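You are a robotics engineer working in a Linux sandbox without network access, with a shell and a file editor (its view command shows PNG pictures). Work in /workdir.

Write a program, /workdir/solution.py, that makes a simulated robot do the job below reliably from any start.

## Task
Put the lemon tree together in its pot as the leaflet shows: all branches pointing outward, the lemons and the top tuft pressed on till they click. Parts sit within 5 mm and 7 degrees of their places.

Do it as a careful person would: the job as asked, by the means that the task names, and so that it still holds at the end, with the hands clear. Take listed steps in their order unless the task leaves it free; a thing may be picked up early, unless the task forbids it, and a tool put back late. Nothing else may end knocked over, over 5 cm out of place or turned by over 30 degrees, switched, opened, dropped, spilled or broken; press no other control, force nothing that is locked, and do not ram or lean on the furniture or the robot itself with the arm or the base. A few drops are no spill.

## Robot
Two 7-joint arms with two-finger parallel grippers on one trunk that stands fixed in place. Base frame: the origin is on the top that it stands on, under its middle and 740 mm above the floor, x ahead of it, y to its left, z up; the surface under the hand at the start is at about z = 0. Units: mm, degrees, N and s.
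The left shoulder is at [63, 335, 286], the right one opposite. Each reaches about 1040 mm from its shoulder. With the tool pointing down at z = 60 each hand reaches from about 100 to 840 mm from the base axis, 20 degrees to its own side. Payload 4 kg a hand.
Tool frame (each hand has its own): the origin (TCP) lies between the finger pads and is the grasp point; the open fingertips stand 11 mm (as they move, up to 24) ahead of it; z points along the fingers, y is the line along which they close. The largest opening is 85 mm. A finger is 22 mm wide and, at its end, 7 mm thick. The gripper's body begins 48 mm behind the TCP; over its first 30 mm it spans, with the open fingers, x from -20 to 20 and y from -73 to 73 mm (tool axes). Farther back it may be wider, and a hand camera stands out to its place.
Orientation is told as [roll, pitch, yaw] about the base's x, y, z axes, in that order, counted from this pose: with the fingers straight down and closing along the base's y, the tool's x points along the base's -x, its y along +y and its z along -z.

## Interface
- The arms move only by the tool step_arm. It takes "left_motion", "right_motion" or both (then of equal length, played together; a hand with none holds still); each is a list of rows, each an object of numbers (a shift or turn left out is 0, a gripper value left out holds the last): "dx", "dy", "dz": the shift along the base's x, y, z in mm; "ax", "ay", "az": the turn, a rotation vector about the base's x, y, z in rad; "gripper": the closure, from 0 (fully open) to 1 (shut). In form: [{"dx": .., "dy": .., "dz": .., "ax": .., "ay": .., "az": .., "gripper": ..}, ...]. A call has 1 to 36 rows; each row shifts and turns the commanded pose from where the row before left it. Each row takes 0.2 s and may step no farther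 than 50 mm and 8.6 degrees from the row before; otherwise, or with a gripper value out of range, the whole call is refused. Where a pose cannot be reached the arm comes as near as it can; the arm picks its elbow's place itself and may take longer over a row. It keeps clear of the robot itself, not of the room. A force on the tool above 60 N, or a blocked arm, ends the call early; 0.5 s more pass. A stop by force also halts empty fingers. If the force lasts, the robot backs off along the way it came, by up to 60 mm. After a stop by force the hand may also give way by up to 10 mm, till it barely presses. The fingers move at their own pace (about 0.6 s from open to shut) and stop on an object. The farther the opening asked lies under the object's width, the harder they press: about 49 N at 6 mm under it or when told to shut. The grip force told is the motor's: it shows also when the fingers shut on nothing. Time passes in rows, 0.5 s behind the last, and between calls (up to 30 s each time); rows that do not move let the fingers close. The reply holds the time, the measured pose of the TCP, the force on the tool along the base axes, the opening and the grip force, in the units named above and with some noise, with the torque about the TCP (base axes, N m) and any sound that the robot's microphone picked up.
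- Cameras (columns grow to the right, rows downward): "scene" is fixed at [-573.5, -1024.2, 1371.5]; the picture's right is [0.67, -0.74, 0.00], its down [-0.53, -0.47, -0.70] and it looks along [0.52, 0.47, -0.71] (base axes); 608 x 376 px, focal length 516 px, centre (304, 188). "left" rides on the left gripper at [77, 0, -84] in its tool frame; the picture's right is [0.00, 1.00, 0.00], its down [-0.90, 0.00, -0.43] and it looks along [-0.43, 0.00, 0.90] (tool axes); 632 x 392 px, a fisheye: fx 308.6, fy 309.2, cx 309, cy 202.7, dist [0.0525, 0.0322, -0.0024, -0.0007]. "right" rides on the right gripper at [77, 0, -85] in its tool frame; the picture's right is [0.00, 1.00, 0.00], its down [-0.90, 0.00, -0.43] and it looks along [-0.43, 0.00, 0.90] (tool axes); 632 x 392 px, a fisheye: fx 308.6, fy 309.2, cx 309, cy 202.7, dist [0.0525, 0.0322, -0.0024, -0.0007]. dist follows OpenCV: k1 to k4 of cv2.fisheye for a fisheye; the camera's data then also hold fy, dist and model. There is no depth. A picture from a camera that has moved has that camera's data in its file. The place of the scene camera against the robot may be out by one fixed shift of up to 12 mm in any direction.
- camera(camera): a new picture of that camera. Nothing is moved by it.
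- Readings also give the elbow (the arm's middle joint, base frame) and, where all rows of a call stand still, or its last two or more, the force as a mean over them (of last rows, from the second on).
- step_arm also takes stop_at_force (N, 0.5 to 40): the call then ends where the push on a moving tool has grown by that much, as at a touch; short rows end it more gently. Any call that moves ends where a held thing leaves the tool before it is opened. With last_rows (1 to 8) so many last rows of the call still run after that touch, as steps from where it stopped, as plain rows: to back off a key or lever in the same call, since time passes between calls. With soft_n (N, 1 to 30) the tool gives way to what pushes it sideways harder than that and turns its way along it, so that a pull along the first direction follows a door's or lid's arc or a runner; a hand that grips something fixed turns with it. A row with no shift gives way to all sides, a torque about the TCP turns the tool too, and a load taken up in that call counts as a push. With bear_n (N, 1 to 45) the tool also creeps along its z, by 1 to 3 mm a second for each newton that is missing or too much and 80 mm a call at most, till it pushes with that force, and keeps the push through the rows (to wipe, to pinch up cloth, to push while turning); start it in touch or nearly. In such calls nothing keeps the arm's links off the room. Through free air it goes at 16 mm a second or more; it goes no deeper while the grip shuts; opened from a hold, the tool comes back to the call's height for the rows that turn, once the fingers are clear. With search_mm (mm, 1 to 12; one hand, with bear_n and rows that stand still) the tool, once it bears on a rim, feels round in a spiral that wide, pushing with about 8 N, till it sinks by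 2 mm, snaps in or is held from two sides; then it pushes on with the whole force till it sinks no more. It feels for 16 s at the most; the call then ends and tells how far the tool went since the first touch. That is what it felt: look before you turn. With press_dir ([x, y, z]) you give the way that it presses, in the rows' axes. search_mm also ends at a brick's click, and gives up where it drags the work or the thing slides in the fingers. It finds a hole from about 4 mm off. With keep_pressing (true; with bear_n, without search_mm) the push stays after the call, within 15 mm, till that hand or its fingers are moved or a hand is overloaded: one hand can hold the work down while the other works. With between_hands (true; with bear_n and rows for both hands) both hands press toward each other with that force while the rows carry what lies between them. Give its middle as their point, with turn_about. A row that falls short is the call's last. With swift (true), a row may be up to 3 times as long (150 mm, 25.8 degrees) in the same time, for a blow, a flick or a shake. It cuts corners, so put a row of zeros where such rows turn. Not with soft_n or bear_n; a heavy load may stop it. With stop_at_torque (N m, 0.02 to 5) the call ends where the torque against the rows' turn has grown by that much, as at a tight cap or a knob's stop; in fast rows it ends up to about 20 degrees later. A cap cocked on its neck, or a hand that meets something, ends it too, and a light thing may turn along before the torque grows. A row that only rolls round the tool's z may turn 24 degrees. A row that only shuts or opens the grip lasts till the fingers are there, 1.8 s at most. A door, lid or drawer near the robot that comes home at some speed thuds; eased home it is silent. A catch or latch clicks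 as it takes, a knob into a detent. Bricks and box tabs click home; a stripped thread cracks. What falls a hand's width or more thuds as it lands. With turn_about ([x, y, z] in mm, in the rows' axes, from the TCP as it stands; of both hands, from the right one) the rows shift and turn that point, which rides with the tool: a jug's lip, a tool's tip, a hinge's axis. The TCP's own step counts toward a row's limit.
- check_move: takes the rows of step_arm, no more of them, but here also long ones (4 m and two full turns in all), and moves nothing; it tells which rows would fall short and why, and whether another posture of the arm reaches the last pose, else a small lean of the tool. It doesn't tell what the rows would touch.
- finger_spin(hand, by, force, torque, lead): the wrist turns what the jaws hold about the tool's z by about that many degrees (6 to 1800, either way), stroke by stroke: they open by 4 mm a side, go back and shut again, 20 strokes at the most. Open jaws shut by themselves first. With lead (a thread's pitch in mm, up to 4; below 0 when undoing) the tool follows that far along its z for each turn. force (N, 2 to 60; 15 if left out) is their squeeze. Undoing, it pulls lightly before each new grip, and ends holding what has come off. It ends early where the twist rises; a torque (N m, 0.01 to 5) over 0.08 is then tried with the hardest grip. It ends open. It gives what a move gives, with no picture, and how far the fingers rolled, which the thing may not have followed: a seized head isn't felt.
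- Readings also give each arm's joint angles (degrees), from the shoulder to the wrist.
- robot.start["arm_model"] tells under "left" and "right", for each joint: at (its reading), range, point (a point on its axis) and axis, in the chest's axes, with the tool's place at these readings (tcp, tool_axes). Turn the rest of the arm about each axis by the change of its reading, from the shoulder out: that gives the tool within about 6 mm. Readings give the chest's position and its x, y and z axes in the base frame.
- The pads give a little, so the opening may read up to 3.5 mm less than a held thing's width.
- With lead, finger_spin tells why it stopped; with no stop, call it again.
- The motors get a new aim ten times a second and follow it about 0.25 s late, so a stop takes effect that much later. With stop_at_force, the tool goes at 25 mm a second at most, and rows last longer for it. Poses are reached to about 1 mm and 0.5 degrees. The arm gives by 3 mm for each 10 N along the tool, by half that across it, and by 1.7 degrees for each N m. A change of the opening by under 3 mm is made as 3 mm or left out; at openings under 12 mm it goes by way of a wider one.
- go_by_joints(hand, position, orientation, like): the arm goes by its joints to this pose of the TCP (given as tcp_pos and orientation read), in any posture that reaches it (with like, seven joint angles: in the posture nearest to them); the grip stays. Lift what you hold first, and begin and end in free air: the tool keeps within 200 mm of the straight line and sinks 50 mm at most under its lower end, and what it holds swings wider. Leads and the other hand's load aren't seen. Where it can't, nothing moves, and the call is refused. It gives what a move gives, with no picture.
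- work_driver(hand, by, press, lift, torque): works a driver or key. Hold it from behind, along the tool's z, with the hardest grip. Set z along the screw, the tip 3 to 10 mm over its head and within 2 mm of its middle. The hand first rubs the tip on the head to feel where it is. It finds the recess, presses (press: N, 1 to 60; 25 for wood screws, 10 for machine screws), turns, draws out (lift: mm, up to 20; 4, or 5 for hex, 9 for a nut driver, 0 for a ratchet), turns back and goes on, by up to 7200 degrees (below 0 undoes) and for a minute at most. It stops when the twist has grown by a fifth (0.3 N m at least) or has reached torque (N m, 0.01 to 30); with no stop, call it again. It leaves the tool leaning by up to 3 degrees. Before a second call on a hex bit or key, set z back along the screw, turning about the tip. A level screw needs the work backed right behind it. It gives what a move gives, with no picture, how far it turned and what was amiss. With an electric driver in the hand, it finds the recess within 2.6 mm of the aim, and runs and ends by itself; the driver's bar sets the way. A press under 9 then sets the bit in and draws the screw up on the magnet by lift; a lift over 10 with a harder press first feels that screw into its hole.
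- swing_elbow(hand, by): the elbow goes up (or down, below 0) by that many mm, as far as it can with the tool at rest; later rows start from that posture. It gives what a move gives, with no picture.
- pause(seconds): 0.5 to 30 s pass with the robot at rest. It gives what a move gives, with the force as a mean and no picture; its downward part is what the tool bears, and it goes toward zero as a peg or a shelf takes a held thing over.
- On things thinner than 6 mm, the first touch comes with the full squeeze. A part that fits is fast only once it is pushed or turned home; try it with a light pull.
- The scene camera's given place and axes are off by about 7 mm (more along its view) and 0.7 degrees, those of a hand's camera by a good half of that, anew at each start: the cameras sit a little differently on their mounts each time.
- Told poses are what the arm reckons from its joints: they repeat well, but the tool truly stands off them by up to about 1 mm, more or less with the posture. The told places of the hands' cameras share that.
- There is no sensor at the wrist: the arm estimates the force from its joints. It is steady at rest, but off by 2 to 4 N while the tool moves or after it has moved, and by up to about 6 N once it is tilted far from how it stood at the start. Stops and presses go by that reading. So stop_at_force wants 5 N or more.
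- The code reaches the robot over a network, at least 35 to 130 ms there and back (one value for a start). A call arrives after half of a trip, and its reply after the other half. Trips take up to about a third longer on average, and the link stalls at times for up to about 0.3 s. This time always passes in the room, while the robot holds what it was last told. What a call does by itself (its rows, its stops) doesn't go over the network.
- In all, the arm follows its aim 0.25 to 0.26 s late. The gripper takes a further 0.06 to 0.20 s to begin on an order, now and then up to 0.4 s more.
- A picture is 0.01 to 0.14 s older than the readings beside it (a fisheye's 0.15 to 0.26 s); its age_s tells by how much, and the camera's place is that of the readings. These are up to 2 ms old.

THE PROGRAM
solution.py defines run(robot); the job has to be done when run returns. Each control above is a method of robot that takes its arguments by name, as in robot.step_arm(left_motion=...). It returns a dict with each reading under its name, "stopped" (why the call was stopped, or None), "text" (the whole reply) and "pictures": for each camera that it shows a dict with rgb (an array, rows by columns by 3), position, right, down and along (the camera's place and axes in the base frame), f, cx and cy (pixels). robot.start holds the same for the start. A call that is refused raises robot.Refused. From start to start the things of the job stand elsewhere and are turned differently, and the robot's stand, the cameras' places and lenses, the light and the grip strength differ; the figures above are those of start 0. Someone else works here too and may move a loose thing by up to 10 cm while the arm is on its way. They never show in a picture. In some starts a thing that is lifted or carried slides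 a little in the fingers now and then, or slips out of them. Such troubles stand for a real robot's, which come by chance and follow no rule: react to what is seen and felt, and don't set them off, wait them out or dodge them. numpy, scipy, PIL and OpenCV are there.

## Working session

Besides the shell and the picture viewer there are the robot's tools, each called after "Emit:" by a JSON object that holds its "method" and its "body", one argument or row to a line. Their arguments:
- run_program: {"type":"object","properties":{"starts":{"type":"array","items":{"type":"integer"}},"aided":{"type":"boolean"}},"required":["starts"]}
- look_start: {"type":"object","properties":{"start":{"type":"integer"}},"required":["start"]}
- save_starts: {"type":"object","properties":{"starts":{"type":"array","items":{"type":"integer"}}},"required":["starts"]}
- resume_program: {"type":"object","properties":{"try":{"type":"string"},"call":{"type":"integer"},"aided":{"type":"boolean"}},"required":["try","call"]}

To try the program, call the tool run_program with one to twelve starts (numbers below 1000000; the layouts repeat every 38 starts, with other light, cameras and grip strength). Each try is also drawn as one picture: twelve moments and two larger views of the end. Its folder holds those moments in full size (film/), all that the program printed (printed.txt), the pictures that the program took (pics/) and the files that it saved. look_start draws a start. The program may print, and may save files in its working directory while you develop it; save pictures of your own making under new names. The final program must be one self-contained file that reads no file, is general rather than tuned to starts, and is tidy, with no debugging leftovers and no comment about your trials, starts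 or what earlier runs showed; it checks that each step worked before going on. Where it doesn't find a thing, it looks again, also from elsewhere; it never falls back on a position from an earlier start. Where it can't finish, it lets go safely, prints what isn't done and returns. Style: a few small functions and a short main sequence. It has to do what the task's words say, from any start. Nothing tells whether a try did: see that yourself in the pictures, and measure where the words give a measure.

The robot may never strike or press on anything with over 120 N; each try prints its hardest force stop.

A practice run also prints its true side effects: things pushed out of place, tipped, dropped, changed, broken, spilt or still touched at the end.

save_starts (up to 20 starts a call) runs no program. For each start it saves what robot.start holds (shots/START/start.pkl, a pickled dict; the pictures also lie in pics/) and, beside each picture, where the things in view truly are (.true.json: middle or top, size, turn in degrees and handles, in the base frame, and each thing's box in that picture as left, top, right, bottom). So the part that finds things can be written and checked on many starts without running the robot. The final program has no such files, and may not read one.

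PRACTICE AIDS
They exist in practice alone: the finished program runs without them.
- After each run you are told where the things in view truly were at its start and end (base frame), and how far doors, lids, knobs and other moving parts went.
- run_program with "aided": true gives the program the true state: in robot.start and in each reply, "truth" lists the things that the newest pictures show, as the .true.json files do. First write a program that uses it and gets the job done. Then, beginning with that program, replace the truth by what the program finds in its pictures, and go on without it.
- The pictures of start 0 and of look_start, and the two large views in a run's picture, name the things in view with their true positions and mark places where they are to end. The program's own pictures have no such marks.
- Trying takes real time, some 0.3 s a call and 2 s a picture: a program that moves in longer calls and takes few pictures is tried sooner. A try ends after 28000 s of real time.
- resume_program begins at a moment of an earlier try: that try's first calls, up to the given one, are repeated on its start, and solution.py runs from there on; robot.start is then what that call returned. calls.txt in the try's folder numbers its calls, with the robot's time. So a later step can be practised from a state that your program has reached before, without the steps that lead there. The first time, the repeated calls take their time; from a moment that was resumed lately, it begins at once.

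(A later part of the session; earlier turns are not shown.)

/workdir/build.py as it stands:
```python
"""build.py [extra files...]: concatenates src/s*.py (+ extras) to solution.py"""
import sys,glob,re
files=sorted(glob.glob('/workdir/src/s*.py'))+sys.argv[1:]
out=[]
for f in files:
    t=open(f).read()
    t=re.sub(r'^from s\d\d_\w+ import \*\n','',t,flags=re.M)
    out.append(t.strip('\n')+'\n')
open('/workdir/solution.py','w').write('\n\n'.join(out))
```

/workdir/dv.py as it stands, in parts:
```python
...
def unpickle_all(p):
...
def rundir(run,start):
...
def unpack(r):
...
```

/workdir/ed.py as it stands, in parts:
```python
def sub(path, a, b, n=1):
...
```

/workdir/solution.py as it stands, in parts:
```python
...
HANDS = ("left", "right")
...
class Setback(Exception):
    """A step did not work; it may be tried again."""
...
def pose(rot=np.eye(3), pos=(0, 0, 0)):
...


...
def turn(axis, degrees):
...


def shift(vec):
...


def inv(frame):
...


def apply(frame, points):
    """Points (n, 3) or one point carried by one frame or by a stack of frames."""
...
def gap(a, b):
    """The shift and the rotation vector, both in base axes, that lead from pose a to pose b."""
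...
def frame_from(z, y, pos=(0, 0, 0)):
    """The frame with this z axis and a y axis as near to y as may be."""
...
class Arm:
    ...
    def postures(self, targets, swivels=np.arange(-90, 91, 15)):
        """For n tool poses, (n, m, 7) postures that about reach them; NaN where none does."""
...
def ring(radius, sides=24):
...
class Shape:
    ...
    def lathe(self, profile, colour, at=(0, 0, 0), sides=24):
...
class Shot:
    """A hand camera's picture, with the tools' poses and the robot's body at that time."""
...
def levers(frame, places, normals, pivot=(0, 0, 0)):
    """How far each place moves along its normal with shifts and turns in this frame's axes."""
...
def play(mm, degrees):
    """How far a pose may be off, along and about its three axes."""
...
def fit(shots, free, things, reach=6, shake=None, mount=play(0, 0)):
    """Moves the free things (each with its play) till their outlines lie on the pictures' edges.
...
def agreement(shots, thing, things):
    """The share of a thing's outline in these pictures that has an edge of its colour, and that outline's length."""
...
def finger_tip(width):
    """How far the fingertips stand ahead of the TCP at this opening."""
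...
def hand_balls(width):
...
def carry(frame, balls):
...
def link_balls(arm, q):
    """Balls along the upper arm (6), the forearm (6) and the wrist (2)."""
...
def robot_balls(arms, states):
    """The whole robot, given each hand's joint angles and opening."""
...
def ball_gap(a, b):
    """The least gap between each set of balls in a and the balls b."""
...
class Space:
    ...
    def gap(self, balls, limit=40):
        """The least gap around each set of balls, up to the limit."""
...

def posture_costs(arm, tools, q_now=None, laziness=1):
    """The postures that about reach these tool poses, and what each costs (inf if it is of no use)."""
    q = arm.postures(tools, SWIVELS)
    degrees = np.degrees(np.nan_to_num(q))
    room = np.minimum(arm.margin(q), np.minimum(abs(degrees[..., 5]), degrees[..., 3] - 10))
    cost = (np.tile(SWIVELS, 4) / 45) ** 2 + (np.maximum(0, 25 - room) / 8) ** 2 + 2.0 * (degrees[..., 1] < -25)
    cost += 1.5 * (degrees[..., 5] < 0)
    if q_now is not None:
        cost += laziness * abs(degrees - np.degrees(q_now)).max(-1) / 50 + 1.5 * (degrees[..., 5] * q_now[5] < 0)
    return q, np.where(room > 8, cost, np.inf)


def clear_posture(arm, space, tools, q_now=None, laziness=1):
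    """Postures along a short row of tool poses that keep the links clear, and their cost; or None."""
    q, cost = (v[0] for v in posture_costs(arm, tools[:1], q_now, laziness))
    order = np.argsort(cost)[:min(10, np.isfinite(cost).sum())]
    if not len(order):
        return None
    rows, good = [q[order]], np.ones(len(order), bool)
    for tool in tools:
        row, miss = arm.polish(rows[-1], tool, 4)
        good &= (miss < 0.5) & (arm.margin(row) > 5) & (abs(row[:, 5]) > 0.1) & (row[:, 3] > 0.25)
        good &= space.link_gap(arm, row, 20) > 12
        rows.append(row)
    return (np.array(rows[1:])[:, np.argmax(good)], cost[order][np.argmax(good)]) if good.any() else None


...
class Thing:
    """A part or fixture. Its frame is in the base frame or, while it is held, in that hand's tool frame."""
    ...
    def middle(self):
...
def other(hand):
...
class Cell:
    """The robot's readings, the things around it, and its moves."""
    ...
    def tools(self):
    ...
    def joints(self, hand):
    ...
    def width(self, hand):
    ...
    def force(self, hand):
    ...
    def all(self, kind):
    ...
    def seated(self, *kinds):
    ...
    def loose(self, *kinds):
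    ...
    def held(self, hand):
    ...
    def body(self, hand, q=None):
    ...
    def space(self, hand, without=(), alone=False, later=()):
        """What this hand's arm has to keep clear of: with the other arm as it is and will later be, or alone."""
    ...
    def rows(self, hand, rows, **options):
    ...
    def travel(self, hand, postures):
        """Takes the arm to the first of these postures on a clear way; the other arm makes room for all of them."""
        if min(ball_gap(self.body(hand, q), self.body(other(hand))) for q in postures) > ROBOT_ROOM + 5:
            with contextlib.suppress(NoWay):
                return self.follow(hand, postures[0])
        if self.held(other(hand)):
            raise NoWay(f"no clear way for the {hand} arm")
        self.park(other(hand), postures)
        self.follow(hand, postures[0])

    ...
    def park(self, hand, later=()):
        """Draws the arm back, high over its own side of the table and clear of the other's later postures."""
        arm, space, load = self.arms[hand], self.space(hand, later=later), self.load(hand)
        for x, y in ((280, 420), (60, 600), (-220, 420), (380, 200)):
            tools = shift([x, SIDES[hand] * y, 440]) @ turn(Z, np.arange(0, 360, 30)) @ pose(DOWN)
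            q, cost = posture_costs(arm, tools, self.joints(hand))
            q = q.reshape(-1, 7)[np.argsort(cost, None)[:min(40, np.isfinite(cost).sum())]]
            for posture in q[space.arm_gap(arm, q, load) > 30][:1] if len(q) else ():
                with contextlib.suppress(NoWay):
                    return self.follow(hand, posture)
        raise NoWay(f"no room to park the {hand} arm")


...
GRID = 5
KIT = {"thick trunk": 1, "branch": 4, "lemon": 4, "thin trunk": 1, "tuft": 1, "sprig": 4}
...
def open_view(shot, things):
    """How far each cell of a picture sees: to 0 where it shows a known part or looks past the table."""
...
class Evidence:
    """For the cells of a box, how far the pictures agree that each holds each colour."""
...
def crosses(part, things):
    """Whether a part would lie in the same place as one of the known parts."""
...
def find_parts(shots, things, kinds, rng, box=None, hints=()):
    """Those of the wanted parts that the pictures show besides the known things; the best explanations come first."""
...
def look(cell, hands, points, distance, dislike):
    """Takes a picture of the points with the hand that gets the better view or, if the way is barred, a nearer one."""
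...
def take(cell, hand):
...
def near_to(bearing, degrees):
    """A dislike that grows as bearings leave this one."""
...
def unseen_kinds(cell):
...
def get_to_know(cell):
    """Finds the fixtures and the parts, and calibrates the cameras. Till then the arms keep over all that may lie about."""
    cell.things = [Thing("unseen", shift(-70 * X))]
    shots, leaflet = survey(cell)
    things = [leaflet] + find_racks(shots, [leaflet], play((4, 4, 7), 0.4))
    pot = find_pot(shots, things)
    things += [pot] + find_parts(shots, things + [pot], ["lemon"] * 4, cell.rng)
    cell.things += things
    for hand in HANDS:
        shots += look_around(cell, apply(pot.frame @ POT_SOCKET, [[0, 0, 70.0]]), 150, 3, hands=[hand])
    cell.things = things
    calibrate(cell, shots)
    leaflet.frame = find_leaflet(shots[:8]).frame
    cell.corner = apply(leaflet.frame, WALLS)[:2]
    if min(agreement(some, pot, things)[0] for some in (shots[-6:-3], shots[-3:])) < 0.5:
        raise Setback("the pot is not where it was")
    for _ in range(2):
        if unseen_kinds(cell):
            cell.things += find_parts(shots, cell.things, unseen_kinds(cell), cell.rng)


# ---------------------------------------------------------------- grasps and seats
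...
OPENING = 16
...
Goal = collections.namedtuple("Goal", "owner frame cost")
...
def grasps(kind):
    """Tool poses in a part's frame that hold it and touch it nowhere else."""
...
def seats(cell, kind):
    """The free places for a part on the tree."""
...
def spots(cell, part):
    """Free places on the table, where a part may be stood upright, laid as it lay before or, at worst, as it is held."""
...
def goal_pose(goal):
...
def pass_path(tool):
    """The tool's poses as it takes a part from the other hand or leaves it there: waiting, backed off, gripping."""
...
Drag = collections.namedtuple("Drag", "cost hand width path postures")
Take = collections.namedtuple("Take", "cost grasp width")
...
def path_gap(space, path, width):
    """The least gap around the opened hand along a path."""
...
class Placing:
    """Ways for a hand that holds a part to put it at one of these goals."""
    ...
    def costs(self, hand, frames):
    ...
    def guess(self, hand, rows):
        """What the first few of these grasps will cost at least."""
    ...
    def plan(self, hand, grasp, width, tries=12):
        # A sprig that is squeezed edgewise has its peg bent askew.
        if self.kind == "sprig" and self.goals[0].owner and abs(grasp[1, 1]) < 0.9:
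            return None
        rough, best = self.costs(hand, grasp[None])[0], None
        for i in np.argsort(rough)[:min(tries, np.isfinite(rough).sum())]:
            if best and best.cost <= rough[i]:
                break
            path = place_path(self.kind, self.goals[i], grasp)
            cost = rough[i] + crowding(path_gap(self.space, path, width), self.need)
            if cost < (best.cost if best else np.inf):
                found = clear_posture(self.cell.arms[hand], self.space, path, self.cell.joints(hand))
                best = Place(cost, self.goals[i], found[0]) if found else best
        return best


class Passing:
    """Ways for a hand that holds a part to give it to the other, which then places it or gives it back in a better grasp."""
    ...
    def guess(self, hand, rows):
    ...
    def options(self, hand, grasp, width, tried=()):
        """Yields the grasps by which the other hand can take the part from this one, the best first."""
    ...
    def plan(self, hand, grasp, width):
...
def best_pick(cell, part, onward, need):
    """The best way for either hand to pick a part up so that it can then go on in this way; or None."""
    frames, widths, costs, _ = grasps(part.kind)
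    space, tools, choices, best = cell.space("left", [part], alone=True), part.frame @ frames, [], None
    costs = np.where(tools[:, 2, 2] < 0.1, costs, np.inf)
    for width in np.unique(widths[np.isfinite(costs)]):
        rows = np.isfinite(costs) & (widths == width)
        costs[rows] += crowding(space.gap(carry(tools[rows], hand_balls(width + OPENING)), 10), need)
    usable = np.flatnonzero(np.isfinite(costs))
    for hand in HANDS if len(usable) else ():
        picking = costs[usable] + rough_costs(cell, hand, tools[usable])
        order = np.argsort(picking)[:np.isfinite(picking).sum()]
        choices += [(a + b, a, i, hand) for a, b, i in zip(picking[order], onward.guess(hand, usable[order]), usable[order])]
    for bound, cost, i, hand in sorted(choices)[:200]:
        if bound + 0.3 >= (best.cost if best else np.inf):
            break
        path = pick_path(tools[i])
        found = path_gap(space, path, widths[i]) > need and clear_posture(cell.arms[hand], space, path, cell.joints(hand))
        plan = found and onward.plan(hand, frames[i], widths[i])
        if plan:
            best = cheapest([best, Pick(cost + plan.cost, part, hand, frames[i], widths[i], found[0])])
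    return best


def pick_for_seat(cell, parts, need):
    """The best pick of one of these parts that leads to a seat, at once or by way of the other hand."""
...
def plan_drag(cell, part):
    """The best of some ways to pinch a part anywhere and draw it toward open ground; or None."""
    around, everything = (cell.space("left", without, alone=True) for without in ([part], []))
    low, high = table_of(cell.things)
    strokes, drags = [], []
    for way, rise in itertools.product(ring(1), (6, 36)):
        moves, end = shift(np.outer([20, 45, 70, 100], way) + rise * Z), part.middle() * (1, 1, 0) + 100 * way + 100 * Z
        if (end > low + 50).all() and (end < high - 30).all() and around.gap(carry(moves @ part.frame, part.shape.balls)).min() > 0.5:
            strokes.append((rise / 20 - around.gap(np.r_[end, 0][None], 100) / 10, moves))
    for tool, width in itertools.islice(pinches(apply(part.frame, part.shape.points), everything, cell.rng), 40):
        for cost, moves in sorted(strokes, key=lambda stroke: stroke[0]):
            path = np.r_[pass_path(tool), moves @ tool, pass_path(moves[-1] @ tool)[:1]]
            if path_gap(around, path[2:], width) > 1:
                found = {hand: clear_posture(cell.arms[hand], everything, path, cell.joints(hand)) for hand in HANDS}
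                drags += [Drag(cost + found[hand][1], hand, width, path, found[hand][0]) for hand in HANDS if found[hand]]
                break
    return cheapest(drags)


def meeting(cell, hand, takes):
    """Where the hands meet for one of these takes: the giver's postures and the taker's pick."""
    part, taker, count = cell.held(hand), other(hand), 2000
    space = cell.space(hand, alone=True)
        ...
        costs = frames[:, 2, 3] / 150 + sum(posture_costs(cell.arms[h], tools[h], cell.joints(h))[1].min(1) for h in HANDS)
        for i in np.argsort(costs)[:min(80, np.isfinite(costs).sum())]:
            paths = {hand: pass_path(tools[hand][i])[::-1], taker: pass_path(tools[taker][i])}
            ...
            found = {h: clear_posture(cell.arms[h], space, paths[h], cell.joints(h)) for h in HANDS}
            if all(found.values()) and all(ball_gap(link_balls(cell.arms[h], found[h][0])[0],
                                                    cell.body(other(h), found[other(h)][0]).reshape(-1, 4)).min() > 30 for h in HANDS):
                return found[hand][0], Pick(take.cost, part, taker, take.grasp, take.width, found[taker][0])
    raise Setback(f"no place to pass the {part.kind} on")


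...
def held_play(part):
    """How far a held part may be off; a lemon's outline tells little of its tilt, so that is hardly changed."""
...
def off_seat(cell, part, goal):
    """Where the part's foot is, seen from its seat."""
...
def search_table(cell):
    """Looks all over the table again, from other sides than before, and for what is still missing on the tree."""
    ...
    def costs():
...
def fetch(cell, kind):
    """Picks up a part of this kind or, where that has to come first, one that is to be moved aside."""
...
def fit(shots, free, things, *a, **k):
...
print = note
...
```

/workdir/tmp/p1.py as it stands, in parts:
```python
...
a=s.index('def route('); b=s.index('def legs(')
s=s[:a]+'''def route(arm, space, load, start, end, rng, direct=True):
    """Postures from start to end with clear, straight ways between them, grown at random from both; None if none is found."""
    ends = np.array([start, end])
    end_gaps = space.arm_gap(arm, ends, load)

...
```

```bash
cd /workdir && export OMP_NUM_THREADS=1 OPENBLAS_NUM_THREADS=1 && for r in 011 012 013 014 015 016; do for d in runs/${r}_start*; do n=$(grep -c "slipped out" $d/notes.txt); f=$(grep -c '!! DROP' $d/notes.txt); s=$(grep -c "has slid" $d/notes.txt); [ $((n-f)) -gt 0 -o $s -gt 0 ] && echo "$d natural slips $((n-f)) slid $s"; done; done; for x in "38 912" "38 1540" "45 689" "94 359" "94 1068"; do set -- $x; echo "### $1 $2"; grep -B5 -m1 "^\[$2 " runs/016_start$1/notes.txt | sed -E 's/ r=[0-9]+ c=[0-9]+//' | cut -c1-150; python3 t34.py 16 $1 $(($2-3)) $2 | cut -c1-260; done
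```

```text
runs/011_start11 natural slips 0 slid 1
runs/013_start56 natural slips 1 slid 0
runs/014_start90 natural slips 0 slid 1
runs/015_start38 natural slips 1 slid 0
runs/015_start49 natural slips 1 slid 0
runs/015_start79 natural slips 0 slid 1
runs/016_start38 natural slips 2 slid 1
runs/016_start45 natural slips 1 slid 0
runs/016_start49 natural slips 0 slid 1
runs/016_start94 natural slips 2 slid 0
### 38 912
[895 t=1635]  inspected thin trunk [ 592. -390.   23.] truth d=[ 0.5 -0.4 -1.3] tilt 77/77
[900 t=1657]   fit122 measure thin trunk 0.1mm 0.4d ag=0.94/0.98/0.99
[905 t=1664]  held right cost 6.3 w 41.6->41.3 tool tilt 13 skew 15 grip 44.2
[908 t=1667]   fit123 in hand 0.9mm 0.7d ag=0.89 0.89
[908 t=1667] -- pass right 6.3
[912 t=1681]   stopped go_by_joints stopped (right hand): the held thing left the tool; the commanded pose is now the measured one
909 go_by_joints right {'hand': 'right', 'position': array([ 635., -352.,   95.]), 'like': array([-17.,  43., -23.,  92.,  24.,  37.,  98.])} -> [634.6, -351.9, 94.4] [-17.4, 42.9, -23.6, 91.4, 25.0, 37.1, 97.2] F [1.3, 1.0, 0.5] 41.3  
910 go_by_joints right {'hand': 'right', 'position': array([623., -13., 260.]), 'like': array([ 20.,  29., -24.,  93.,  53.,  33.,  94.])} -> [622.6, -12.1, 260.5] [20.4, 29.1, -23.1, 93.0, 52.5, 32.8, 94.4] F [-0.3, 0.1, 1.7] 41.3  
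911 go_by_joints right {'hand': 'right', 'position': array([328., 280., 466.]), 'like': array([ 57.,  16., -25.,  95.,  82.,  29.,  90.])} -> [327.6, 280.5, 465.3] [55.4, 15.9, -26.7, 94.9, 82.9, 29.3, 89.6] F [0.5, 2.8, 2.7] 41.3  
912 go_by_joints right {'hand': 'right', 'position': array([413., 323., 234.]), 'like': array([ 67.,  47., -20.,  80.,  91.,  54.,  88.])} -> [412.5, 322.7, 233.5] [67.2, 47.0, -19.3, 80.8, 91.0, 53.6, 87.2] F [-0.3, 2.2, 4.8] 0.0 stopped (right hand): the hel
### 38 1540
[1536 t=2956]   fit214 find_tree pot 3.0mm 3.2d ag=0.11/0.00/0.13 thick trunk 3.0mm 3.2d ag=0.02/0.14/0.45
[1536 t=2956]  tree at [ 401. -151.   -0.]
[1536 t=2956]   fit215 follow_tree lemon 3.6mm 1.9d ag=0.31/0.24/0.30
[1536 t=2956]  unseen []
[1536 t=2956] -- mount left cost 3.0 tool tilt 13
[1540 t=2988]   stopped go_by_joints stopped (left hand): the held thing left the tool; the commanded pose is now the measured one
1537 go_by_joints right {'hand': 'right', 'position': array([187., 134., 426.]), 'like': array([102.,  -2.,   8., 104.,  41.,  50.,  90.])} -> [186.2, 133.8, 426.2] [98.5, -1.7, 5.0, 103.4, 40.8, 49.9, 90.4] F [1.9, 1.3, 1.3] 85.0  
1538 go_by_joints right {'hand': 'right', 'position': array([ 402., -190.,  422.]), 'like': array([62., -7., 20., 97., 24., 75., 65.])} -> [401.4, -190.2, 422.7] [62.4, -7.3, 20.2, 97.3, 24.2, 74.9, 65.0] F [0.4, -0.6, 0.5] 85.0  
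1539 go_by_joints right {'hand': 'right', 'position': array([ 287., -418.,  442.]), 'like': array([ 23., -13.,  32.,  91.,   7., 100.,  40.])} -> [286.6, -417.7, 441.7] [23.6, -12.6, 33.0, 90.8, 6.9, 100.0, 40.0] F [1.8, -1.1, -0.1] 85.0  
1540 go_by_joints left {'hand': 'left', 'position': array([422., 185., 419.]), 'like': array([ 17.,   3., -20.,  87.,  19.,  82., -27.])} -> [395.6, 297.4, 425.2] [-0.3, -2.3, -14.7, 88.4, 10.3, 86.6, -18.9] F [0.9, -0.7, -0.6] 0.0 stopped (left hand): the hel
### 45 689
[677 t=1141]   fit98 measure thin trunk 0.3mm 0.4d ag=0.99/1.00/0.99
[680 t=1146]  held left cost 3.5 w 41.6->41.6 tool tilt 30 skew 0 grip 37.7
[683 t=1150]   fit99 in hand 2.5mm 14.8d ag=0.81 0.81
[687 t=1160]   fit100 in hand 16.5mm 7.9d ag=0.97 0.97/0.96
[687 t=1160] -- mount left cost 0.8 tool tilt 52
[689 t=1170]   stopped go_by_joints stopped (left hand): the held thing left the tool; the commanded pose is now the measured one
687 camera {'camera': 'right'}
688 go_by_joints right {'hand': 'right', 'position': array([ 280., -419.,  440.]), 'like': array([ -22.,  -10.,   -0.,   91.,   -0.,   99., -128.])} -> [280.0, -419.0, 440.8] [-21.0, -10.3, 1.1, 91.1, 0.1, 98.9, -128.2] F [2.1, 1.1, -2.1] 85.2  
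689 go_by_joints left {'hand': 'left', 'position': array([600.,  84., 367.]), 'like': array([  5.,  27.,  -3.,  73., -38.,  69., 111.])} -> [602.7, 92.1, 342.0] [3.1, 28.7, -4.1, 74.4, -37.1, 68.4, 113.2] F [-1.7, 0.5, 2.9] 0.0 stopped (left hand): the held th
### 94 359
[345 t=592]  inspected branch [182. 599.  42.] truth d=[-1.1 -2.5 -1.2] tilt 2/2
[352 t=606]   fit46 measure branch 0.4mm 0.1d ag=0.94/0.80/0.94
[355 t=610]  held left cost 3.3 w 11.2->11.2 tool tilt 22 skew 15 grip 42.6
[358 t=614]   fit47 in hand 0.6mm 0.2d ag=0.86 0.86
[358 t=614] -- mount left cost 0.3 tool tilt 21
[359 t=617]   stopped go_by_joints stopped (left hand): the held thing left the tool; the commanded pose is now the measured one
356 step_arm left {'stop_at_force': np.int64(25), 'rows': (12, {'dz': 55.0})} -> [183.6, 586.3, 109.5]  F [-1.2, -0.5, -0.8] 11.2  
358 camera {'camera': 'left'}
359 go_by_joints left {'hand': 'left', 'position': array([251., 718., 291.]), 'like': array([-85.,  14., -17.,  96.,  -6.,  63., -31.])} -> [250.9, 718.5, 292.1] [-82.1, 13.6, -13.9, 95.6, -7.1, 63.8, -29.5] F [-0.6, -0.5, -0.1] 0.0 stopped (left hand): the he
### 94 1068
[1051 t=1827]  inspected sprig [ 152. -128.   31.] truth d=[-0.9 -1.3  0.7] tilt 20/20
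[1060 t=1848]   fit154 measure sprig 0.8mm 0.2d ag=0.97/0.85/0.95
[1063 t=1852]  held left cost 1.5 w 9.5->7.6 tool tilt 24 skew 0 grip 42.7
[1066 t=1856]   fit155 in hand 0.4mm 0.6d ag=0.97 0.97
[1066 t=1856] -- mount left cost 0.5 tool tilt 5
[1068 t=1860]   stopped go_by_joints stopped (left hand): the held thing left the tool; the commanded pose is now the measured one
1066 camera {'camera': 'left'}
1067 go_by_joints left {'hand': 'left', 'position': array([ 116., -199.,  194.]), 'like': array([ 43.,  30., -53., 118.,  79.,  21., -82.])} -> [116.5, -199.1, 194.7] [44.5, 29.0, -50.2, 117.3, 75.9, 19.4, -79.9] F [-0.8, -1.8, -1.0] 7.6  
1068 go_by_joints left {'hand': 'left', 'position': array([171., -25., 217.]), 'like': array([ 29.,  10., -63., 127.,  46.,  38., -79.])} -> [148.1, -138.6, 211.8] [38.4, 21.2, -54.9, 121.4, 64.0, 26.3, -79.1] F [-0.9, -1.7, 0.0] 0.0 stopped (left hand): the h
```

```bash
cd /workdir && grep -l Traceback runs/01[1-6]_*/notes.txt; python3 build.py && wc solution.py && python3 - <<'EOF'
import ast,re,collections
src=open('/workdir/solution.py').read(); tree=ast.parse(src)
names=collections.Counter(re.findall(r'[A-Za-z_]\w*',src))
defs=[]
for n in ast.walk(tree):
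    if isinstance(n,(ast.FunctionDef,ast.ClassDef)): defs.append(n.name)
for n in tree.body:
    if isinstance(n,ast.Assign):
        defs+=[x.id for t in n.targets for x in ast.walk(t) if isinstance(x,ast.Name)]
    if isinstance(n,(ast.Import,ast.ImportFrom)): defs+=[(a.asname or a.name) for a in n.names]
print('unused',[d for d in defs if names[d]<2])
print('dups',[d for d,c in collections.Counter(n.name for n in tree.body if isinstance(n,(ast.FunctionDef,ast.ClassDef))).items() if c>1])
for f in ast.walk(tree):
    if isinstance(f,ast.FunctionDef):
        st={x.id for x in ast.walk(f) if isinstance(x,ast.Name) and isinstance(x.ctx,ast.Store)}|{a.arg for a in f.args.args}
        ld={x.id for x in ast.walk(f) if isinstance(x,ast.Name) and isinstance(x.ctx,ast.Load)}
        u=st-ld-{'_','self'}
        if u: print(f.name,u)
attrs={x.attr for x in ast.walk(tree) if isinstance(x,ast.Attribute) and isinstance(x.ctx,ast.Store)}-{x.attr for x in ast.walk(tree) if isinstance(x,ast.Attribute) and isinstance(x.ctx,ast.Load)}
print('attrs',attrs)
L=[len(l) for l in src.split('\n')]
print('lines >120',sum(l>120 for l in L),'>130',sum(l>130 for l in L),max(L))
print('long funcs',sorted([(f.end_lineno-f.lineno+1,f.name) for f in ast.walk(tree) if isinstance(f,ast.FunctionDef)])[-8:])
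EOF
grep -n "#" solution.py | grep -v -- "-------" | cut -c1-170
```

```text
  2259  13591 111104 solution.py
unused []
dups []
guess {'hand'}
attrs set()
lines >120 50 >130 11 151
long funcs [(21, 'add_part'), (21, 'find_parts'), (22, 'best_pick'), (24, 'aim'), (26, 'viewpoint'), (28, 'mount'), (30, 'fit'), (36, 'route')]
399:        # An edge in front of the shape's own colour does not show.
591:# The corner of the room, in the leaflet's frame.
716:# Farther from the walls than this, the arms keep high, over whatever may stand beside the table.
993:# Log odds, as quadratic forms in a pixel's hue and brightness beside the table's.
994:COLOUR_MODEL = [[0.3, 7.2, -1.3, -3.5, 3.2, -3.4, 1.1, 1.0, -3.0, -2.3],      # bark
995:                [1.1, -5.3, -0.5, -2.3, 2.4, -1.1, 0.8, 2.4, 0.5, -0.2],      # leaf
996:                [-0.9, -2.3, 1.5, 4.0, 1.1, -0.2, -1.0, 2.3, 0.6, -0.2],      # peel
997:                [0.0, 4.2, 4.6, 2.5, -9.9, 8.4, 4.1, -0.6, -0.8, 0.7],        # rack wood
998:                [-4.4, -2.3, 7.2, -2.6, -6.6, -5.8, -2.3, -0.2, -2.4, -3.1],  # moss
999:                [6.4, -2.4, -2.6, 1.6, -5.2, 1.1, -0.4, 2.6, 1.4, 2.9],       # white, grey and black
1000:                [-1.7, 7.8, -4.8, 0.1, 9.3, -2.1, -4.5, -6.6, 3.3, 0.8],      # red floor boards
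1001:                [-0.8, -7.0, -4.1, 0.3, 5.7, 3.1, 2.2, -1.0, 0.3, 1.3]]       # teal paint
1025:    # A lemon's shiny rim is as pale as wood.
1392:# Where a part may be held: middle, axis, width and cost.
1400:# The square pegs serve as holds while a part passes from hand to hand.
1407:# What takes a part, the part's frames there, and how deep it goes in.
1433:        # A peg or a curved stem that is gripped askew rolls flat between the pads.
1556:        # A sprig that is squeezed edgewise has its peg bent askew.
1897:# One step of a press, in the owner's frame; a branch gives way outward and down as it is pressed.
2012:        # The other arm would be shut in under this one, where it cannot watch.
```

```bash
cd /workdir && grep -c "pressed False" runs/01[3-6]_*/notes.txt | grep -v ":0"; grep -h "pressed True" runs/01[3-6]_*/notes.txt | grep -oE "peak [0-9]+" | awk '{print $2}' | sort -n | uniq -c | awk '{printf "%s:%s ",$2,$1}'; echo; grep -h "did not click" runs/01[2-6]_*/notes.txt; grep -h "pressed False" runs/01[3-6]_*/notes.txt | cut -c1-200; awk 'length>120 {print FILENAME":"FNR": "$0}' src/*.py | sed 's/src\///; s/_[a-z]*.py//'
```

```text
runs/015_start81/notes.txt:1
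12:2 13:4 14:1 15:4 16:9 17:11 18:8 19:7 20:17 21:13 22:14 23:10 24:17 25:7 26:16 27:11 28:13 29:6 30:6 31:4 32:3 34:2 
[935 t=1790 r=2313 c=364]  pressed False peak 30 off [-1.  -0.5  0.9] tilt 0.3 F [-0.4 -1.8 -1.3] w 14.7 truth d=[ 5.7  7.7 20.8] tilt 2/1
s15:67:         groups = [(scattered(np.concatenate(core), 20), colour, 1 / len(self.cores)) for colour, core in self.cores.items()]
s20:65:     return cv2.remap(image, pixels.astype(np.float32), None, cv2.INTER_LINEAR, borderMode=cv2.BORDER_REPLICATE) / np.float32(1)
s25:41:         behind = cKDTree(np.c_[shot.project(apply(frame, shape.points), camera)[0], 99 * shape.colours], balanced_tree=False)
s25:87:     return offsets, clear * np.minimum(lengths, 4) / 4, levers(home, places, normals, pivot), -levers(camera, places, normals)
s25:115:     pivots, starts = [group[0].middle() for group in groups], {thing: thing.frame for group in groups for thing in group}
s30:49:     shape.lathe([(33, 4.2), (43.6, 8.9)], LEAF, (69.3, 0, 0), 16).lathe([(43.6, 2.8), (56.4, 2.8)], LEAF, (69.3, 0, 0), 12)
s35:28:         chain_of_balls((0, side + 3.5, tip - 3.2), (0, side + 3.5, tip - 34), 3.6, 7, np.outer([-7.7, -2.6, 2.6, 7.7], X)),
s35:41: POLE = np.concatenate([chain_of_balls((-70, 0, 60), (0, 0, 50), 48, 3), chain_of_balls((15, 0, 110), (65, 0, 120), 35, 3),
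s35:42:                        chain_of_balls((0, 0, 140), (-184, 0, 741), 30, 18), chain_of_balls((-184, 0, 760), (-110, 0, 850), 60, 3)])
s35:99:         free = np.minimum.reduce([heights + 1.5, from_walls.min(-1), np.maximum(heights - 300, (OWN_ROOM - from_walls).min(-1))])
s35:159:     """Postures from start to end with clear, straight ways between them, grown at random from both; None if none is found."""
s40:100:         return np.concatenate([hand_balls(self.width(hand))] + ([carry(thing.frame, thing.shape.balls)] if thing else []))
s40:108:         points = [apply(thing.frame, thing.shape.points) for thing in self.things if not thing.hand and thing not in without]
s40:116:         return Shot(picture, hand, self.tools(), robot_balls(self.arms, {h: (self.joints(h), self.width(h)) for h in HANDS}), self.mounts)
s40:129:         """Glides to the target, and once more for what is left, as a stretched arm lags; tells why it stopped, if it did."""
s45:32:     red, green, blue = np.log(cv2.GaussianBlur(np.float32(shot.rgb), (0, 0), 0.7) / np.float32(white) + 0.04).transpose(2, 0, 1)
s45:34:     terms = itertools.combinations_with_replacement([light * 0 + 1, 4 * (red - green), 4 * np.minimum(green - blue, 1.5), light], 2)
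s55:24:     points = np.stack([568 + (rise + above) / 2, y + aside, (rise + above) * 0.866], -1) + places.reshape(-1, 1, 1, 1, 1, 3)
s55:87:         racks.append(Thing("rack", shift(np.r_[evidence.low[:2] + GRID * np.array(centre), 0]) @ turn(Z, angle + 90 * (size[0] < size[1]))))
s55:106:     """Fits a thing from each of these poses and leaves it at the one that agrees best, with a loyalty to the first one's turn."""
s55:192:     known = [apply(thing.frame, thing.shape.points) for thing in set(things) - {part} if thing.kind in KIT and not thing.hand]
s55:193:     return bool(known) and (cKDTree(np.concatenate(known)).query(apply(part.frame, part.shape.points))[0] < 4).mean() > 0.3
s60:97:                 shots.append(look(cell, [HANDS[int(y < 0)]], np.array([[x + 150 * lean, y * 0.93, 150.0]]), 250, near_to(bearing, 10)))
s60:104:     shots = [look(cell, ["left"], np.array([[650, y - 170, 170.0], [650, y + 170, 170]]), 340, near_to((-1, -lean, 1), 10))
s60:127:     """Finds the fixtures and the parts, and calibrates the cameras. Till then the arms keep over all that may lie about."""
s65:51:             frames = frame_from(axis, Y, middle) @ turn(Z, roll) @ turn(Y, pitch) @ shift((bite - finger_tip(width)) * Z)
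s65:69:     """Free places on the table, where a part may be stood upright, laid as it lay before or, at worst, as it is held."""
s65:73:     taken += [apply(cell.all("pot")[0].frame, ring(150)), *(apply(shift(arm.shoulder), ring(80)) for arm in cell.arms.values())]
s65:86:                   for i in order[np.sort(thin_out(places[order], 150))[:3]] for frame in shift(places[i]) @ ANY_TURN @ grounded]
s65:186:     """Ways for a hand that holds a part to give it to the other, which then places it or gives it back in a better grasp."""
s65:194:             plans = ((i, placing.plan(hand, frames[i], widths[i])) for i in rows[np.argsort(bounds)[:min(90, np.isfinite(bounds).sum())]])
s65:195:             self.takes[hand] = sorted((Take(costs[i] + plan.cost, frames[i], widths[i]) for i, plan in plans if plan), key=lambda take: take.cost)[:40]
s65:240:         choices += [(a + b, a, i, hand) for a, b, i in zip(picking[order], onward.guess(hand, usable[order]), usable[order])]
s65:245:         found = path_gap(space, path, widths[i]) > need and clear_posture(cell.arms[hand], space, path, cell.joints(hand))
s65:277:             if space.gap(carry(tool, hand_balls(width + OPENING)), 5) > 1 and path_gap(space, pass_path(tool), width) > 1:
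s65:288:         if (end > low + 50).all() and (end < high - 30).all() and around.gap(carry(moves @ part.frame, part.shape.balls)).min() > 0.5:
s65:295:                 drags += [Drag(cost + found[hand][1], hand, width, path, found[hand][0]) for hand in HANDS if found[hand]]
s65:305:         frames = pose(Rotation.random(count, cell.rng).as_matrix(), cell.rng.uniform((200, -300, 180), (520, 300, 450), (count, 3)))
s65:307:         costs = frames[:, 2, 3] / 150 + sum(posture_costs(cell.arms[h], tools[h], cell.joints(h))[1].min(1) for h in HANDS)
s65:314:                                                     cell.body(other(h), found[other(h)][0]).reshape(-1, 4)).min() > 30 for h in HANDS):
s70:27:     if agreement(shots[-1:], part, cell.things)[0] < (0.5 if part.kind == "lemon" else 0.66) or crosses(part, cell.things):
s70:33:     """Measures a loose part from several sides; a trunk's turn shows only at its sockets, and a lemon's ends differ little."""
s70:51:     """Of all the poses to which a held part may have swung or slid between the pads, the few that best have its colours."""
s70:52:     angles, x, z = (v.ravel() for v in np.meshgrid(np.arange(-100, 101, 5), np.arange(-12, 13, 4), np.arange(-12, 17, 4)))
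s75:18:     fit(shots, {part: held_play(part), owner: play(1.5, (0.3, 0.3, 2) if owner.kind == "pot" else 2)}, cell.things, reach, shake)
s75:81:     while not part.clicked and (cell.force(hand) - rest)[2] < 46 and off_seat(cell, part, goal)[2, 3] > -20 and count < 20:
s80:31:     evidence = Evidence(shots, [open_view(shot, others) for shot in shots], place - (180, 180, -50), place + (180, 180, 330))
s80:51:         fallen_in = [Thing(kind, goal_pose(goal)) for kind in dict.fromkeys(unseen_kinds(cell)) for goal in seats(cell, kind)]
s90:33:     for planner, candidates in ((pick_for_spot, stuck), (pick_for_seat, parts), (pick_for_spot, parts), (pick_for_spot, neighbours)):
s90:116:     undone = [f"{count - len(cell.seated(kind))} {kind} not on" for kind, count in KIT.items() if len(cell.seated(kind)) < count]
```

```bash
cd /workdir && python3 build.py && cp solution.py tmp/before_wrap.py && cat > p.py <<'EOF'
from ed import sub
def brk(f, a, b, indent):
    """break a line between a and b"""
    sub(f, a + ' ' + b, a + '\n' + ' ' * indent + b)
brk('s15', '1 / len(self.cores))', 'for colour, core', 18)
brk('s20', 'cv2.INTER_LINEAR,', 'borderMode', 21)
brk('s25', '99 * shape.colours],', 'balanced_tree', 25)
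sub('s25', '''    return offsets, clear * np.minimum(lengths, 4) / 4, levers(home, places, normals, pivot), -levers(camera, places, normals)
''', '''    return (offsets, clear * np.minimum(lengths, 4) / 4,
            levers(home, places, normals, pivot), -levers(camera, places, normals))
''')
sub('s25', '''    pivots, starts = [group[0].middle() for group in groups], {thing: thing.frame for group in groups for thing in group}
''', '''    pivots = [group[0].middle() for group in groups]
    starts = {thing: thing.frame for group in groups for thing in group}
''')
sub('s30', '''(69.3, 0, 0), 16).lathe([(43.6''', '''(69.3, 0, 0), 16)
    shape.lathe([(43.6''')
brk('s35', '3.6, 7,', 'np.outer([-7.7', 23)
brk('s35', '(0, 0, 50), 48, 3),', 'chain_of_balls', 23)
brk('s35', '30, 18),', 'chain_of_balls', 23)
brk('s35', 'from_walls.min(-1),', 'np.maximum(heights', 34)
sub('s35', 'Postures from start to end with clear, straight ways between them, grown at random from both; None if none is found.', 'Postures from start to end with clear, straight ways between them, grown at random from both; or None.')
sub('s40', '''        return np.concatenate([hand_balls(self.width(hand))] + ([carry(thing.frame, thing.shape.balls)] if thing else []))
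''', '''        held = [carry(thing.frame, thing.shape.balls)] if thing else []
        return np.concatenate([hand_balls(self.width(hand))] + held)
''')
brk('s40', 'thing.shape.points)', 'for thing in self.things if not thing.hand and', 18)
sub('s40', '''        return Shot(picture, hand, self.tools(), robot_balls(self.arms, {h: (self.joints(h), self.width(h)) for h in HANDS}), self.mounts)
''', '''        body = robot_balls(self.arms, {h: (self.joints(h), self.width(h)) for h in HANDS})
        return Shot(picture, hand, self.tools(), body, self.mounts)
''')
sub('s40', 'Glides to the target, and once more for what is left, as a stretched arm lags; tells why it stopped, if it did.', 'Glides to the target, and once more for what is left, as a stretched arm lags.')
sub('s45', '''    red, green, blue = np.log(cv2.GaussianBlur(np.float32(shot.rgb), (0, 0), 0.7) / np.float32(white) + 0.04).transpose(2, 0, 1)
''', '''    smooth = cv2.GaussianBlur(np.float32(shot.rgb), (0, 0), 0.7)
    red, green, blue = np.log(smooth / np.float32(white) + 0.04).transpose(2, 0, 1)
''')
sub('s45', '''    terms = itertools.combinations_with_replacement([light * 0 + 1, 4 * (red - green), 4 * np.minimum(green - blue, 1.5), light], 2)
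''', '''    features = [np.ones_like(light), 4 * (red - green), 4 * np.minimum(green - blue, 1.5), light]
    terms = itertools.combinations_with_replacement(features, 2)
''')
sub('s55', '''    points = np.stack([568 + (rise + above) / 2, y + aside, (rise + above) * 0.866], -1) + places.reshape(-1, 1, 1, 1, 1, 3)
''', '''    pattern = np.stack([568 + (rise + above) / 2, y + aside, (rise + above) * 0.866], -1)
    points = pattern + places.reshape(-1, 1, 1, 1, 1, 3)
''')
sub('s55', '''        racks.append(Thing("rack", shift(np.r_[evidence.low[:2] + GRID * np.array(centre), 0]) @ turn(Z, angle + 90 * (size[0] < size[1]))))
''', '''        place = np.r_[evidence.low[:2] + GRID * np.array(centre), 0]
        racks.append(Thing("rack", shift(place) @ turn(Z, angle + 90 * (size[0] < size[1]))))
''')
sub('s55', "Fits a thing from each of these poses and leaves it at the one that agrees best, with a loyalty to the first one's turn.", "Fits a thing from each of these poses and leaves it at the best, with a loyalty to the first one's turn.")
sub('s55', '''    known = [apply(thing.frame, thing.shape.points) for thing in set(things) - {part} if thing.kind in KIT and not thing.hand]
    return bool(known) and (cKDTree(np.concatenate(known)).query(apply(part.frame, part.shape.points))[0] < 4).mean() > 0.3
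''', '''    known = [apply(thing.frame, thing.shape.points) for thing in things
             if thing is not part and thing.kind in KIT and not thing.hand]
    own = apply(part.frame, part.shape.points)
    return bool(known) and (cKDTree(np.concatenate(known)).query(own)[0] < 4).mean() > 0.3
''')
sub('s60', '''            with contextlib.suppress(NoWay):
                shots.append(look(cell, [HANDS[int(y < 0)]], np.array([[x + 150 * lean, y * 0.93, 150.0]]), 250, near_to(bearing, 10)))
''', '''            target = np.array([[x + 150 * lean, y * 0.93, 150.0]])
            with contextlib.suppress(NoWay):
                shots.append(look(cell, [HANDS[int(y < 0)]], target, 250, near_to(bearing, 10)))
''')
sub('s60', '''340, near_to((-1, -lean, 1), 10))
             for y, lean in''', '''340,
                  near_to((-1, -lean, 1), 10)) for y, lean in''')
sub('s60', 'Finds the fixtures and the parts, and calibrates the cameras. Till then the arms keep over all that may lie about.', 'Finds the fixtures and the parts, and calibrates the cameras. Till then the arms keep high over the table.')
sub('s65', '''            frames = frame_from(axis, Y, middle) @ turn(Z, roll) @ turn(Y, pitch) @ shift((bite - finger_tip(width)) * Z)
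''', '''            frames = around @ shift((bite - finger_tip(width)) * Z)
''')
sub('s65', '''        # A peg or a curved stem that''', '''        around = frame_from(axis, Y, middle) @ turn(Z, roll) @ turn(Y, pitch)
        # A peg or a curved stem that''')
sub('s65', 'Free places on the table, where a part may be stood upright, laid as it lay before or, at worst, as it is held.', 'Free places on the table for a part: upright, as it lay before or, at worst, as it is held.')
brk('s65', 'ring(150)),', '*(apply(shift', 14)
brk('s65', '150))[:3]]', 'for frame in shift', 18)
sub('s65', 'Ways for a hand that holds a part to give it to the other, which then places it or gives it back in a better grasp.', 'Ways for a hand to give a part to the other, which then places it or gives it back in a better grasp.')
sub('s65', '''            plans = ((i, placing.plan(hand, frames[i], widths[i])) for i in rows[np.argsort(bounds)[:min(90, np.isfinite(bounds).sum())]])
            self.takes[hand] = sorted((Take(costs[i] + plan.cost, frames[i], widths[i]) for i, plan in plans if plan), key=lambda take: take.cost)[:40]
''', '''            plans = ((i, placing.plan(hand, frames[i], widths[i])) for i in rows[lowest(bounds, 90)])
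            takes = (Take(costs[i] + plan.cost, frames[i], widths[i]) for i, plan in plans if plan)
            self.takes[hand] = sorted(takes, key=lambda take: take.cost)[:40]
''')
sub('s35', '''def posture_costs(''', '''def lowest(costs, count=None):
    """The indices of the lowest finite costs, in their order."""
    return np.argsort(costs, None)[:np.isfinite(costs).sum()][:count]


def posture_costs(''')
sub('s35', 'np.argsort(cost)[:min(10, np.isfinite(cost).sum())]', 'lowest(cost, 10)')
sub('s40', 'np.argsort(cost, None)[:min(40, np.isfinite(cost).sum())]', 'lowest(cost, 40)')
sub('s65', 'np.argsort(rough)[:min(tries, np.isfinite(rough).sum())]', 'lowest(rough, tries)')
sub('s65', 'np.argsort(costs)[:min(80, np.isfinite(costs).sum())]', 'lowest(costs, 80)')
sub('s65', '''        order = np.argsort(picking)[:np.isfinite(picking).sum()]
        choices += [(a + b, a, i, hand) for a, b, i in zip(picking[order], onward.guess(hand, usable[order]), usable[order])]
''', '''        picking, rows = (values[lowest(picking)] for values in (picking, usable))
        choices += [(a + b, a, i, hand) for a, b, i in zip(picking, onward.guess(hand, rows), rows)]
''')
sub('s65', '''        found = path_gap(space, path, widths[i]) > need and clear_posture(cell.arms[hand], space, path, cell.joints(hand))
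''', '''        roomy = path_gap(space, path, widths[i]) > need
        found = roomy and clear_posture(cell.arms[hand], space, path, cell.joints(hand))
''')
sub('s65', '''            if space.gap(carry(tool, hand_balls(width + OPENING)), 5) > 1 and path_gap(space, pass_path(tool), width) > 1:
''', '''            roomy = space.gap(carry(tool, hand_balls(width + OPENING)), 5) > 1
            if roomy and path_gap(space, pass_path(tool), width) > 1:
''')
sub('s65', '''        if (end > low + 50).all() and (end < high - 30).all() and around.gap(carry(moves @ part.frame, part.shape.balls)).min() > 0.5:
''', '''        on_table = (end > low + 50).all() and (end < high - 30).all()
        if on_table and around.gap(carry(moves @ part.frame, part.shape.balls)).min() > 0.5:
''')
sub('s65', '''                found = {hand: clear_posture(cell.arms[hand], everything, path, cell.joints(hand)) for hand in HANDS}
                drags += [Drag(cost + found[hand][1], hand, width, path, found[hand][0]) for hand in HANDS if found[hand]]
''', '''                found = {h: clear_posture(cell.arms[h], everything, path, cell.joints(h)) for h in HANDS}
                drags += [Drag(cost + found[h][1], h, width, path, found[h][0]) for h in HANDS if found[h]]
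''')
sub('s65', '''        frames = pose(Rotation.random(count, cell.rng).as_matrix(), cell.rng.uniform((200, -300, 180), (520, 300, 450), (count, 3)))
''', '''        turns = Rotation.random(count, cell.rng).as_matrix()
        frames = pose(turns, cell.rng.uniform((200, -300, 180), (520, 300, 450), (count, 3)))
''')
sub('s65', '''        costs = frames[:, 2, 3] / 150 + sum(posture_costs(cell.arms[h], tools[h], cell.joints(h))[1].min(1) for h in HANDS)
''', '''        costs = sum(posture_costs(cell.arms[h], tools[h], cell.joints(h))[1].min(1) for h in HANDS)
        costs += frames[:, 2, 3] / 150
''')
sub('s65', '''            if all(found.values()) and all(ball_gap(link_balls(cell.arms[h], found[h][0])[0],
                                                    cell.body(other(h), found[other(h)][0]).reshape(-1, 4)).min() > 30 for h in HANDS):
''', '''            if all(found.values()) and arms_gap(cell, {h: found[h][0] for h in HANDS}) > 30:
''')
sub('s65', '''def meeting(cell''', '''def arms_gap(cell, postures):
    """The least gap between either arm's links and the whole other arm, over their postures."""
    links = {hand: link_balls(cell.arms[hand], postures[hand])[0] for hand in HANDS}
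    return min(ball_gap(links[other(hand)], cell.body(hand, postures[hand]).reshape(-1, 4)).min() for hand in HANDS)


def meeting(cell''')
sub('s70', '''    if agreement(shots[-1:], part, cell.things)[0] < (0.5 if part.kind == "lemon" else 0.66) or crosses(part, cell.things):
''', '''    need = 0.5 if part.kind == "lemon" else 0.66
    if agreement(shots[-1:], part, cell.things)[0] < need or crosses(part, cell.things):
''')
sub('s70', "Measures a loose part from several sides; a trunk's turn shows only at its sockets, and a lemon's ends differ little.", "Measures a loose part from several sides; a trunk's turn shows only at its sockets; a lemon's ends look alike.")
sub('s70', 'Of all the poses to which a held part may have swung or slid between the pads, the few that best have its colours.', 'Of the poses to which a held part may have swung or slid between the pads, the few that best match in colour.')
sub('s70', '''    angles, x, z = (v.ravel() for v in np.meshgrid(np.arange(-100, 101, 5), np.arange(-12, 13, 4), np.arange(-12, 17, 4)))
''', '''    angles, x, z = map(np.ravel, np.meshgrid(np.arange(-100, 101, 5), np.arange(-12, 13, 4), np.arange(-12, 17, 4)))
''')
sub('s75', '''    fit(shots, {part: held_play(part), owner: play(1.5, (0.3, 0.3, 2) if owner.kind == "pot" else 2)}, cell.things, reach, shake)
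''', '''    free = {part: held_play(part), owner: play(1.5, (0.3, 0.3, 2) if owner.kind == "pot" else 2)}
    fit(shots, free, cell.things, reach, shake)
''')
sub('s75', '''    while not part.clicked and (cell.force(hand) - rest)[2] < 46 and off_seat(cell, part, goal)[2, 3] > -20 and count < 20:
''', '''    while (not part.clicked and count < 20
           and (cell.force(hand) - rest)[2] < 46 and off_seat(cell, part, goal)[2, 3] > -20):
''')
sub('s80', '''    evidence = Evidence(shots, [open_view(shot, others) for shot in shots], place - (180, 180, -50), place + (180, 180, 330))
''', '''    depths = [open_view(shot, others) for shot in shots]
    evidence = Evidence(shots, depths, place - (180, 180, -50), place + (180, 180, 330))
''')
sub('s80', '''    if unseen_kinds(cell):
        fallen_in = [Thing(kind, goal_pose(goal)) for kind in dict.fromkeys(unseen_kinds(cell)) for goal in seats(cell, kind)]
        cell.things += find_parts(shots, cell.things, unseen_kinds(cell), cell.rng, box, fallen_in)
''', '''    kinds = unseen_kinds(cell)
    if kinds:
        fallen_in = [Thing(kind, goal_pose(goal)) for kind in dict.fromkeys(kinds) for goal in seats(cell, kind)]
        cell.things += find_parts(shots, cell.things, kinds, cell.rng, box, fallen_in)
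''')
sub('s90', '''    for planner, candidates in ((pick_for_spot, stuck), (pick_for_seat, parts), (pick_for_spot, parts), (pick_for_spot, neighbours)):
''', '''    ways = (pick_for_spot, stuck), (pick_for_seat, parts), (pick_for_spot, parts), (pick_for_spot, neighbours)
    for planner, candidates in ways:
''')
sub('s90', '''    undone = [f"{count - len(cell.seated(kind))} {kind} not on" for kind, count in KIT.items() if len(cell.seated(kind)) < count]
''', '''    missing = {kind: count - len(cell.seated(kind)) for kind, count in KIT.items()}
    undone = [f"{count} x {kind} not on" for kind, count in missing.items() if count]
''')
EOF
cat ed.py; PYTHONPATH=. python3 p.py && python3 build.py && awk 'length>120 {print FNR": "length": "$0}' solution.py
```

```text
def sub(path, a, b, n=1):
    path = path if '/' in path else __import__('glob').glob(f'/workdir/src/{path}*.py')[0]
    t=open(path).read(); assert a in t, (path, a); open(path,'w').write(t.replace(a,b,n))
```

```bash
cd /workdir && cat > p.py <<'EOF'
from ed import sub
sub('s65', '''        picking, rows = (values[lowest(picking)] for values in (picking, usable))
''', '''        order = lowest(picking)
        picking, rows = picking[order], usable[order]
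''')
sub('s55', '''        if not offer.fitted:
            fit(list(offer.prints)''', '''        if offer.prints and not offer.fitted:
            fit(list(offer.prints)''')
sub('s00', '''    """An arm cannot get to a posture."""
''', '''    """An arm cannot get to a posture."""


# Pictures that show too little can also leave a computation without data.
TROUBLES = (Setback, ValueError, IndexError)
''')
sub('s90', '''PATIENCE = 30
''', '''PATIENCE = 30
VAIN_SEARCHES = 5
''')
sub('s90', '''    before, setbacks = len(cell.seated(kind)), 0
''', '''    before, setbacks, searches = len(cell.seated(kind)), 0, 0
''')
sub('s90', '''                setbacks = 0
                search_table(cell)
            else:
                fetch(cell, kind)
        except Setback as setback:
            print(f"Trying again, as {setback}.")
            setbacks += 1
        if len(cell.seated(kind)) > before:
            return
''', '''                setbacks = 0
                search_table(cell)
                searches = 0 if cell.loose(kind) else searches + 1
            else:
                fetch(cell, kind)
        except TROUBLES as trouble:
            print(f"Trying again: {trouble}.")
            setbacks += 1
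        if len(cell.seated(kind)) > before:
            return
        if searches == VAIN_SEARCHES:
            raise Setback(f"a {kind} is nowhere to be seen")
''')
sub('s90', '''        except Setback as setback:
            print(f"Looking again, as {setback}.")''', '''        except TROUBLES as trouble:
            print(f"Looking again: {trouble}.")''')
sub('s90', '''        with contextlib.suppress(Setback):
            if cell.held(hand):''', '''        with contextlib.suppress(*TROUBLES):
            if cell.held(hand):''')
sub('s90', '''        with contextlib.suppress(Setback):
            cell.park(hand)''', '''        with contextlib.suppress(*TROUBLES):
            cell.park(hand)''')
sub('s90', '''    except Setback as setback:
        print(f"Stopping, as {setback}.")''', '''    except TROUBLES as trouble:
        print(f"Stopping: {trouble}.")''')
sub('s75', '''    except Setback:
        rise''', '''    except TROUBLES:
        rise''')
EOF
PYTHONPATH=. python3 p.py && python3 build.py && awk 'length>120 {print FNR": "length": "$0}' solution.py; diff tmp/before_wrap.py solution.py | grep -c '^>' ; cat > t72.py <<'EOF'
"""old and new build give the same plans and pictures"""
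import importlib.util, sys, time
from rs import *
def load(p):
    s=importlib.util.spec_from_file_location('m',p); m=importlib.util.module_from_spec(s); s.loader.exec_module(m); return m
res=[]
for path in ('tmp/before_wrap.py','solution.py'):
    m=load(path); out=[]
    for k in m.KIT: out.append(m.grasps(k).frames.sum())
    log=unpickle_all(rundir(16,77)+'/log.pkl'); SS=unpickle_all(rundir(16,77)+'/states.pkl')
    for S in SS[::3]:
        class R: start=unpack(log[0][2])
        cell=m.Cell(R); cell.reading=[l[2] for l in log[:S['n']+1] if isinstance(l[2],dict) and 'left_tcp_pos' in l[2]][-1]
        cell.things=[m.Thing(r['kind'],r['frame']) for r in S['rows']]; cell.corner=S['corner']
        for t,r in zip(cell.things,S['rows']): t.__dict__.update(r,shape=t.shape,seat=r['seat'] and m.Goal(cell.things[r['seat'][0]],r['seat'][1],0))
        kind=S['kind']
        if not kind: continue
        h=next(filter(cell.held,m.HANDS),None)
        if h:
            part=cell.held(h); pl=m.Placing(cell,part,m.seats(cell,part.kind) or m.spots(cell,part),0.3)
            p=pl.plan(h,m.inv(part.frame),cell.width(h)); out.append(p.cost if p else -1)
            takes=list(m.Passing(pl).options(h,m.inv(part.frame),cell.width(h)))[:3]
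            if takes: out.append(m.meeting(cell,h,takes)[0].sum())
        else:
            p=m.pick_for_seat(cell,cell.loose(kind),2.5); out.append(p.cost+p.postures.sum() if p else -1)
    d=m.plan_drag(cell,cell.loose(*m.KIT)[0]) if cell.loose(*m.KIT) else None; out.append(d.cost if d else -1)
    res.append(np.array(out,float)); print(np.round(out,2),flush=True)
print(abs(res[0]-res[1]).max())
EOF
export OMP_NUM_THREADS=1 OPENBLAS_NUM_THREADS=1; timeout 550 python3 t72.py
```

```text
126
[ 78123.79  96462.96  34560.   116997.47  19086.74 163776.93     20.99      0.36      9.79     10.11      0.        4.96     18.33     -1.        4.8       0.
     13.67      0.06     11.82      0.01      5.55     16.93      0.3       5.47      0.09     14.48     -1.  ]
[ 78123.79  96462.96  34560.   116997.47  19086.74 163776.93     20.99      0.36      9.79     10.11      0.        4.96     18.33     -1.        4.8       0.
     13.67      0.06     11.82      0.01      5.55     16.93      0.3       5.47      0.09     14.48     -1.  ]
0.0
```

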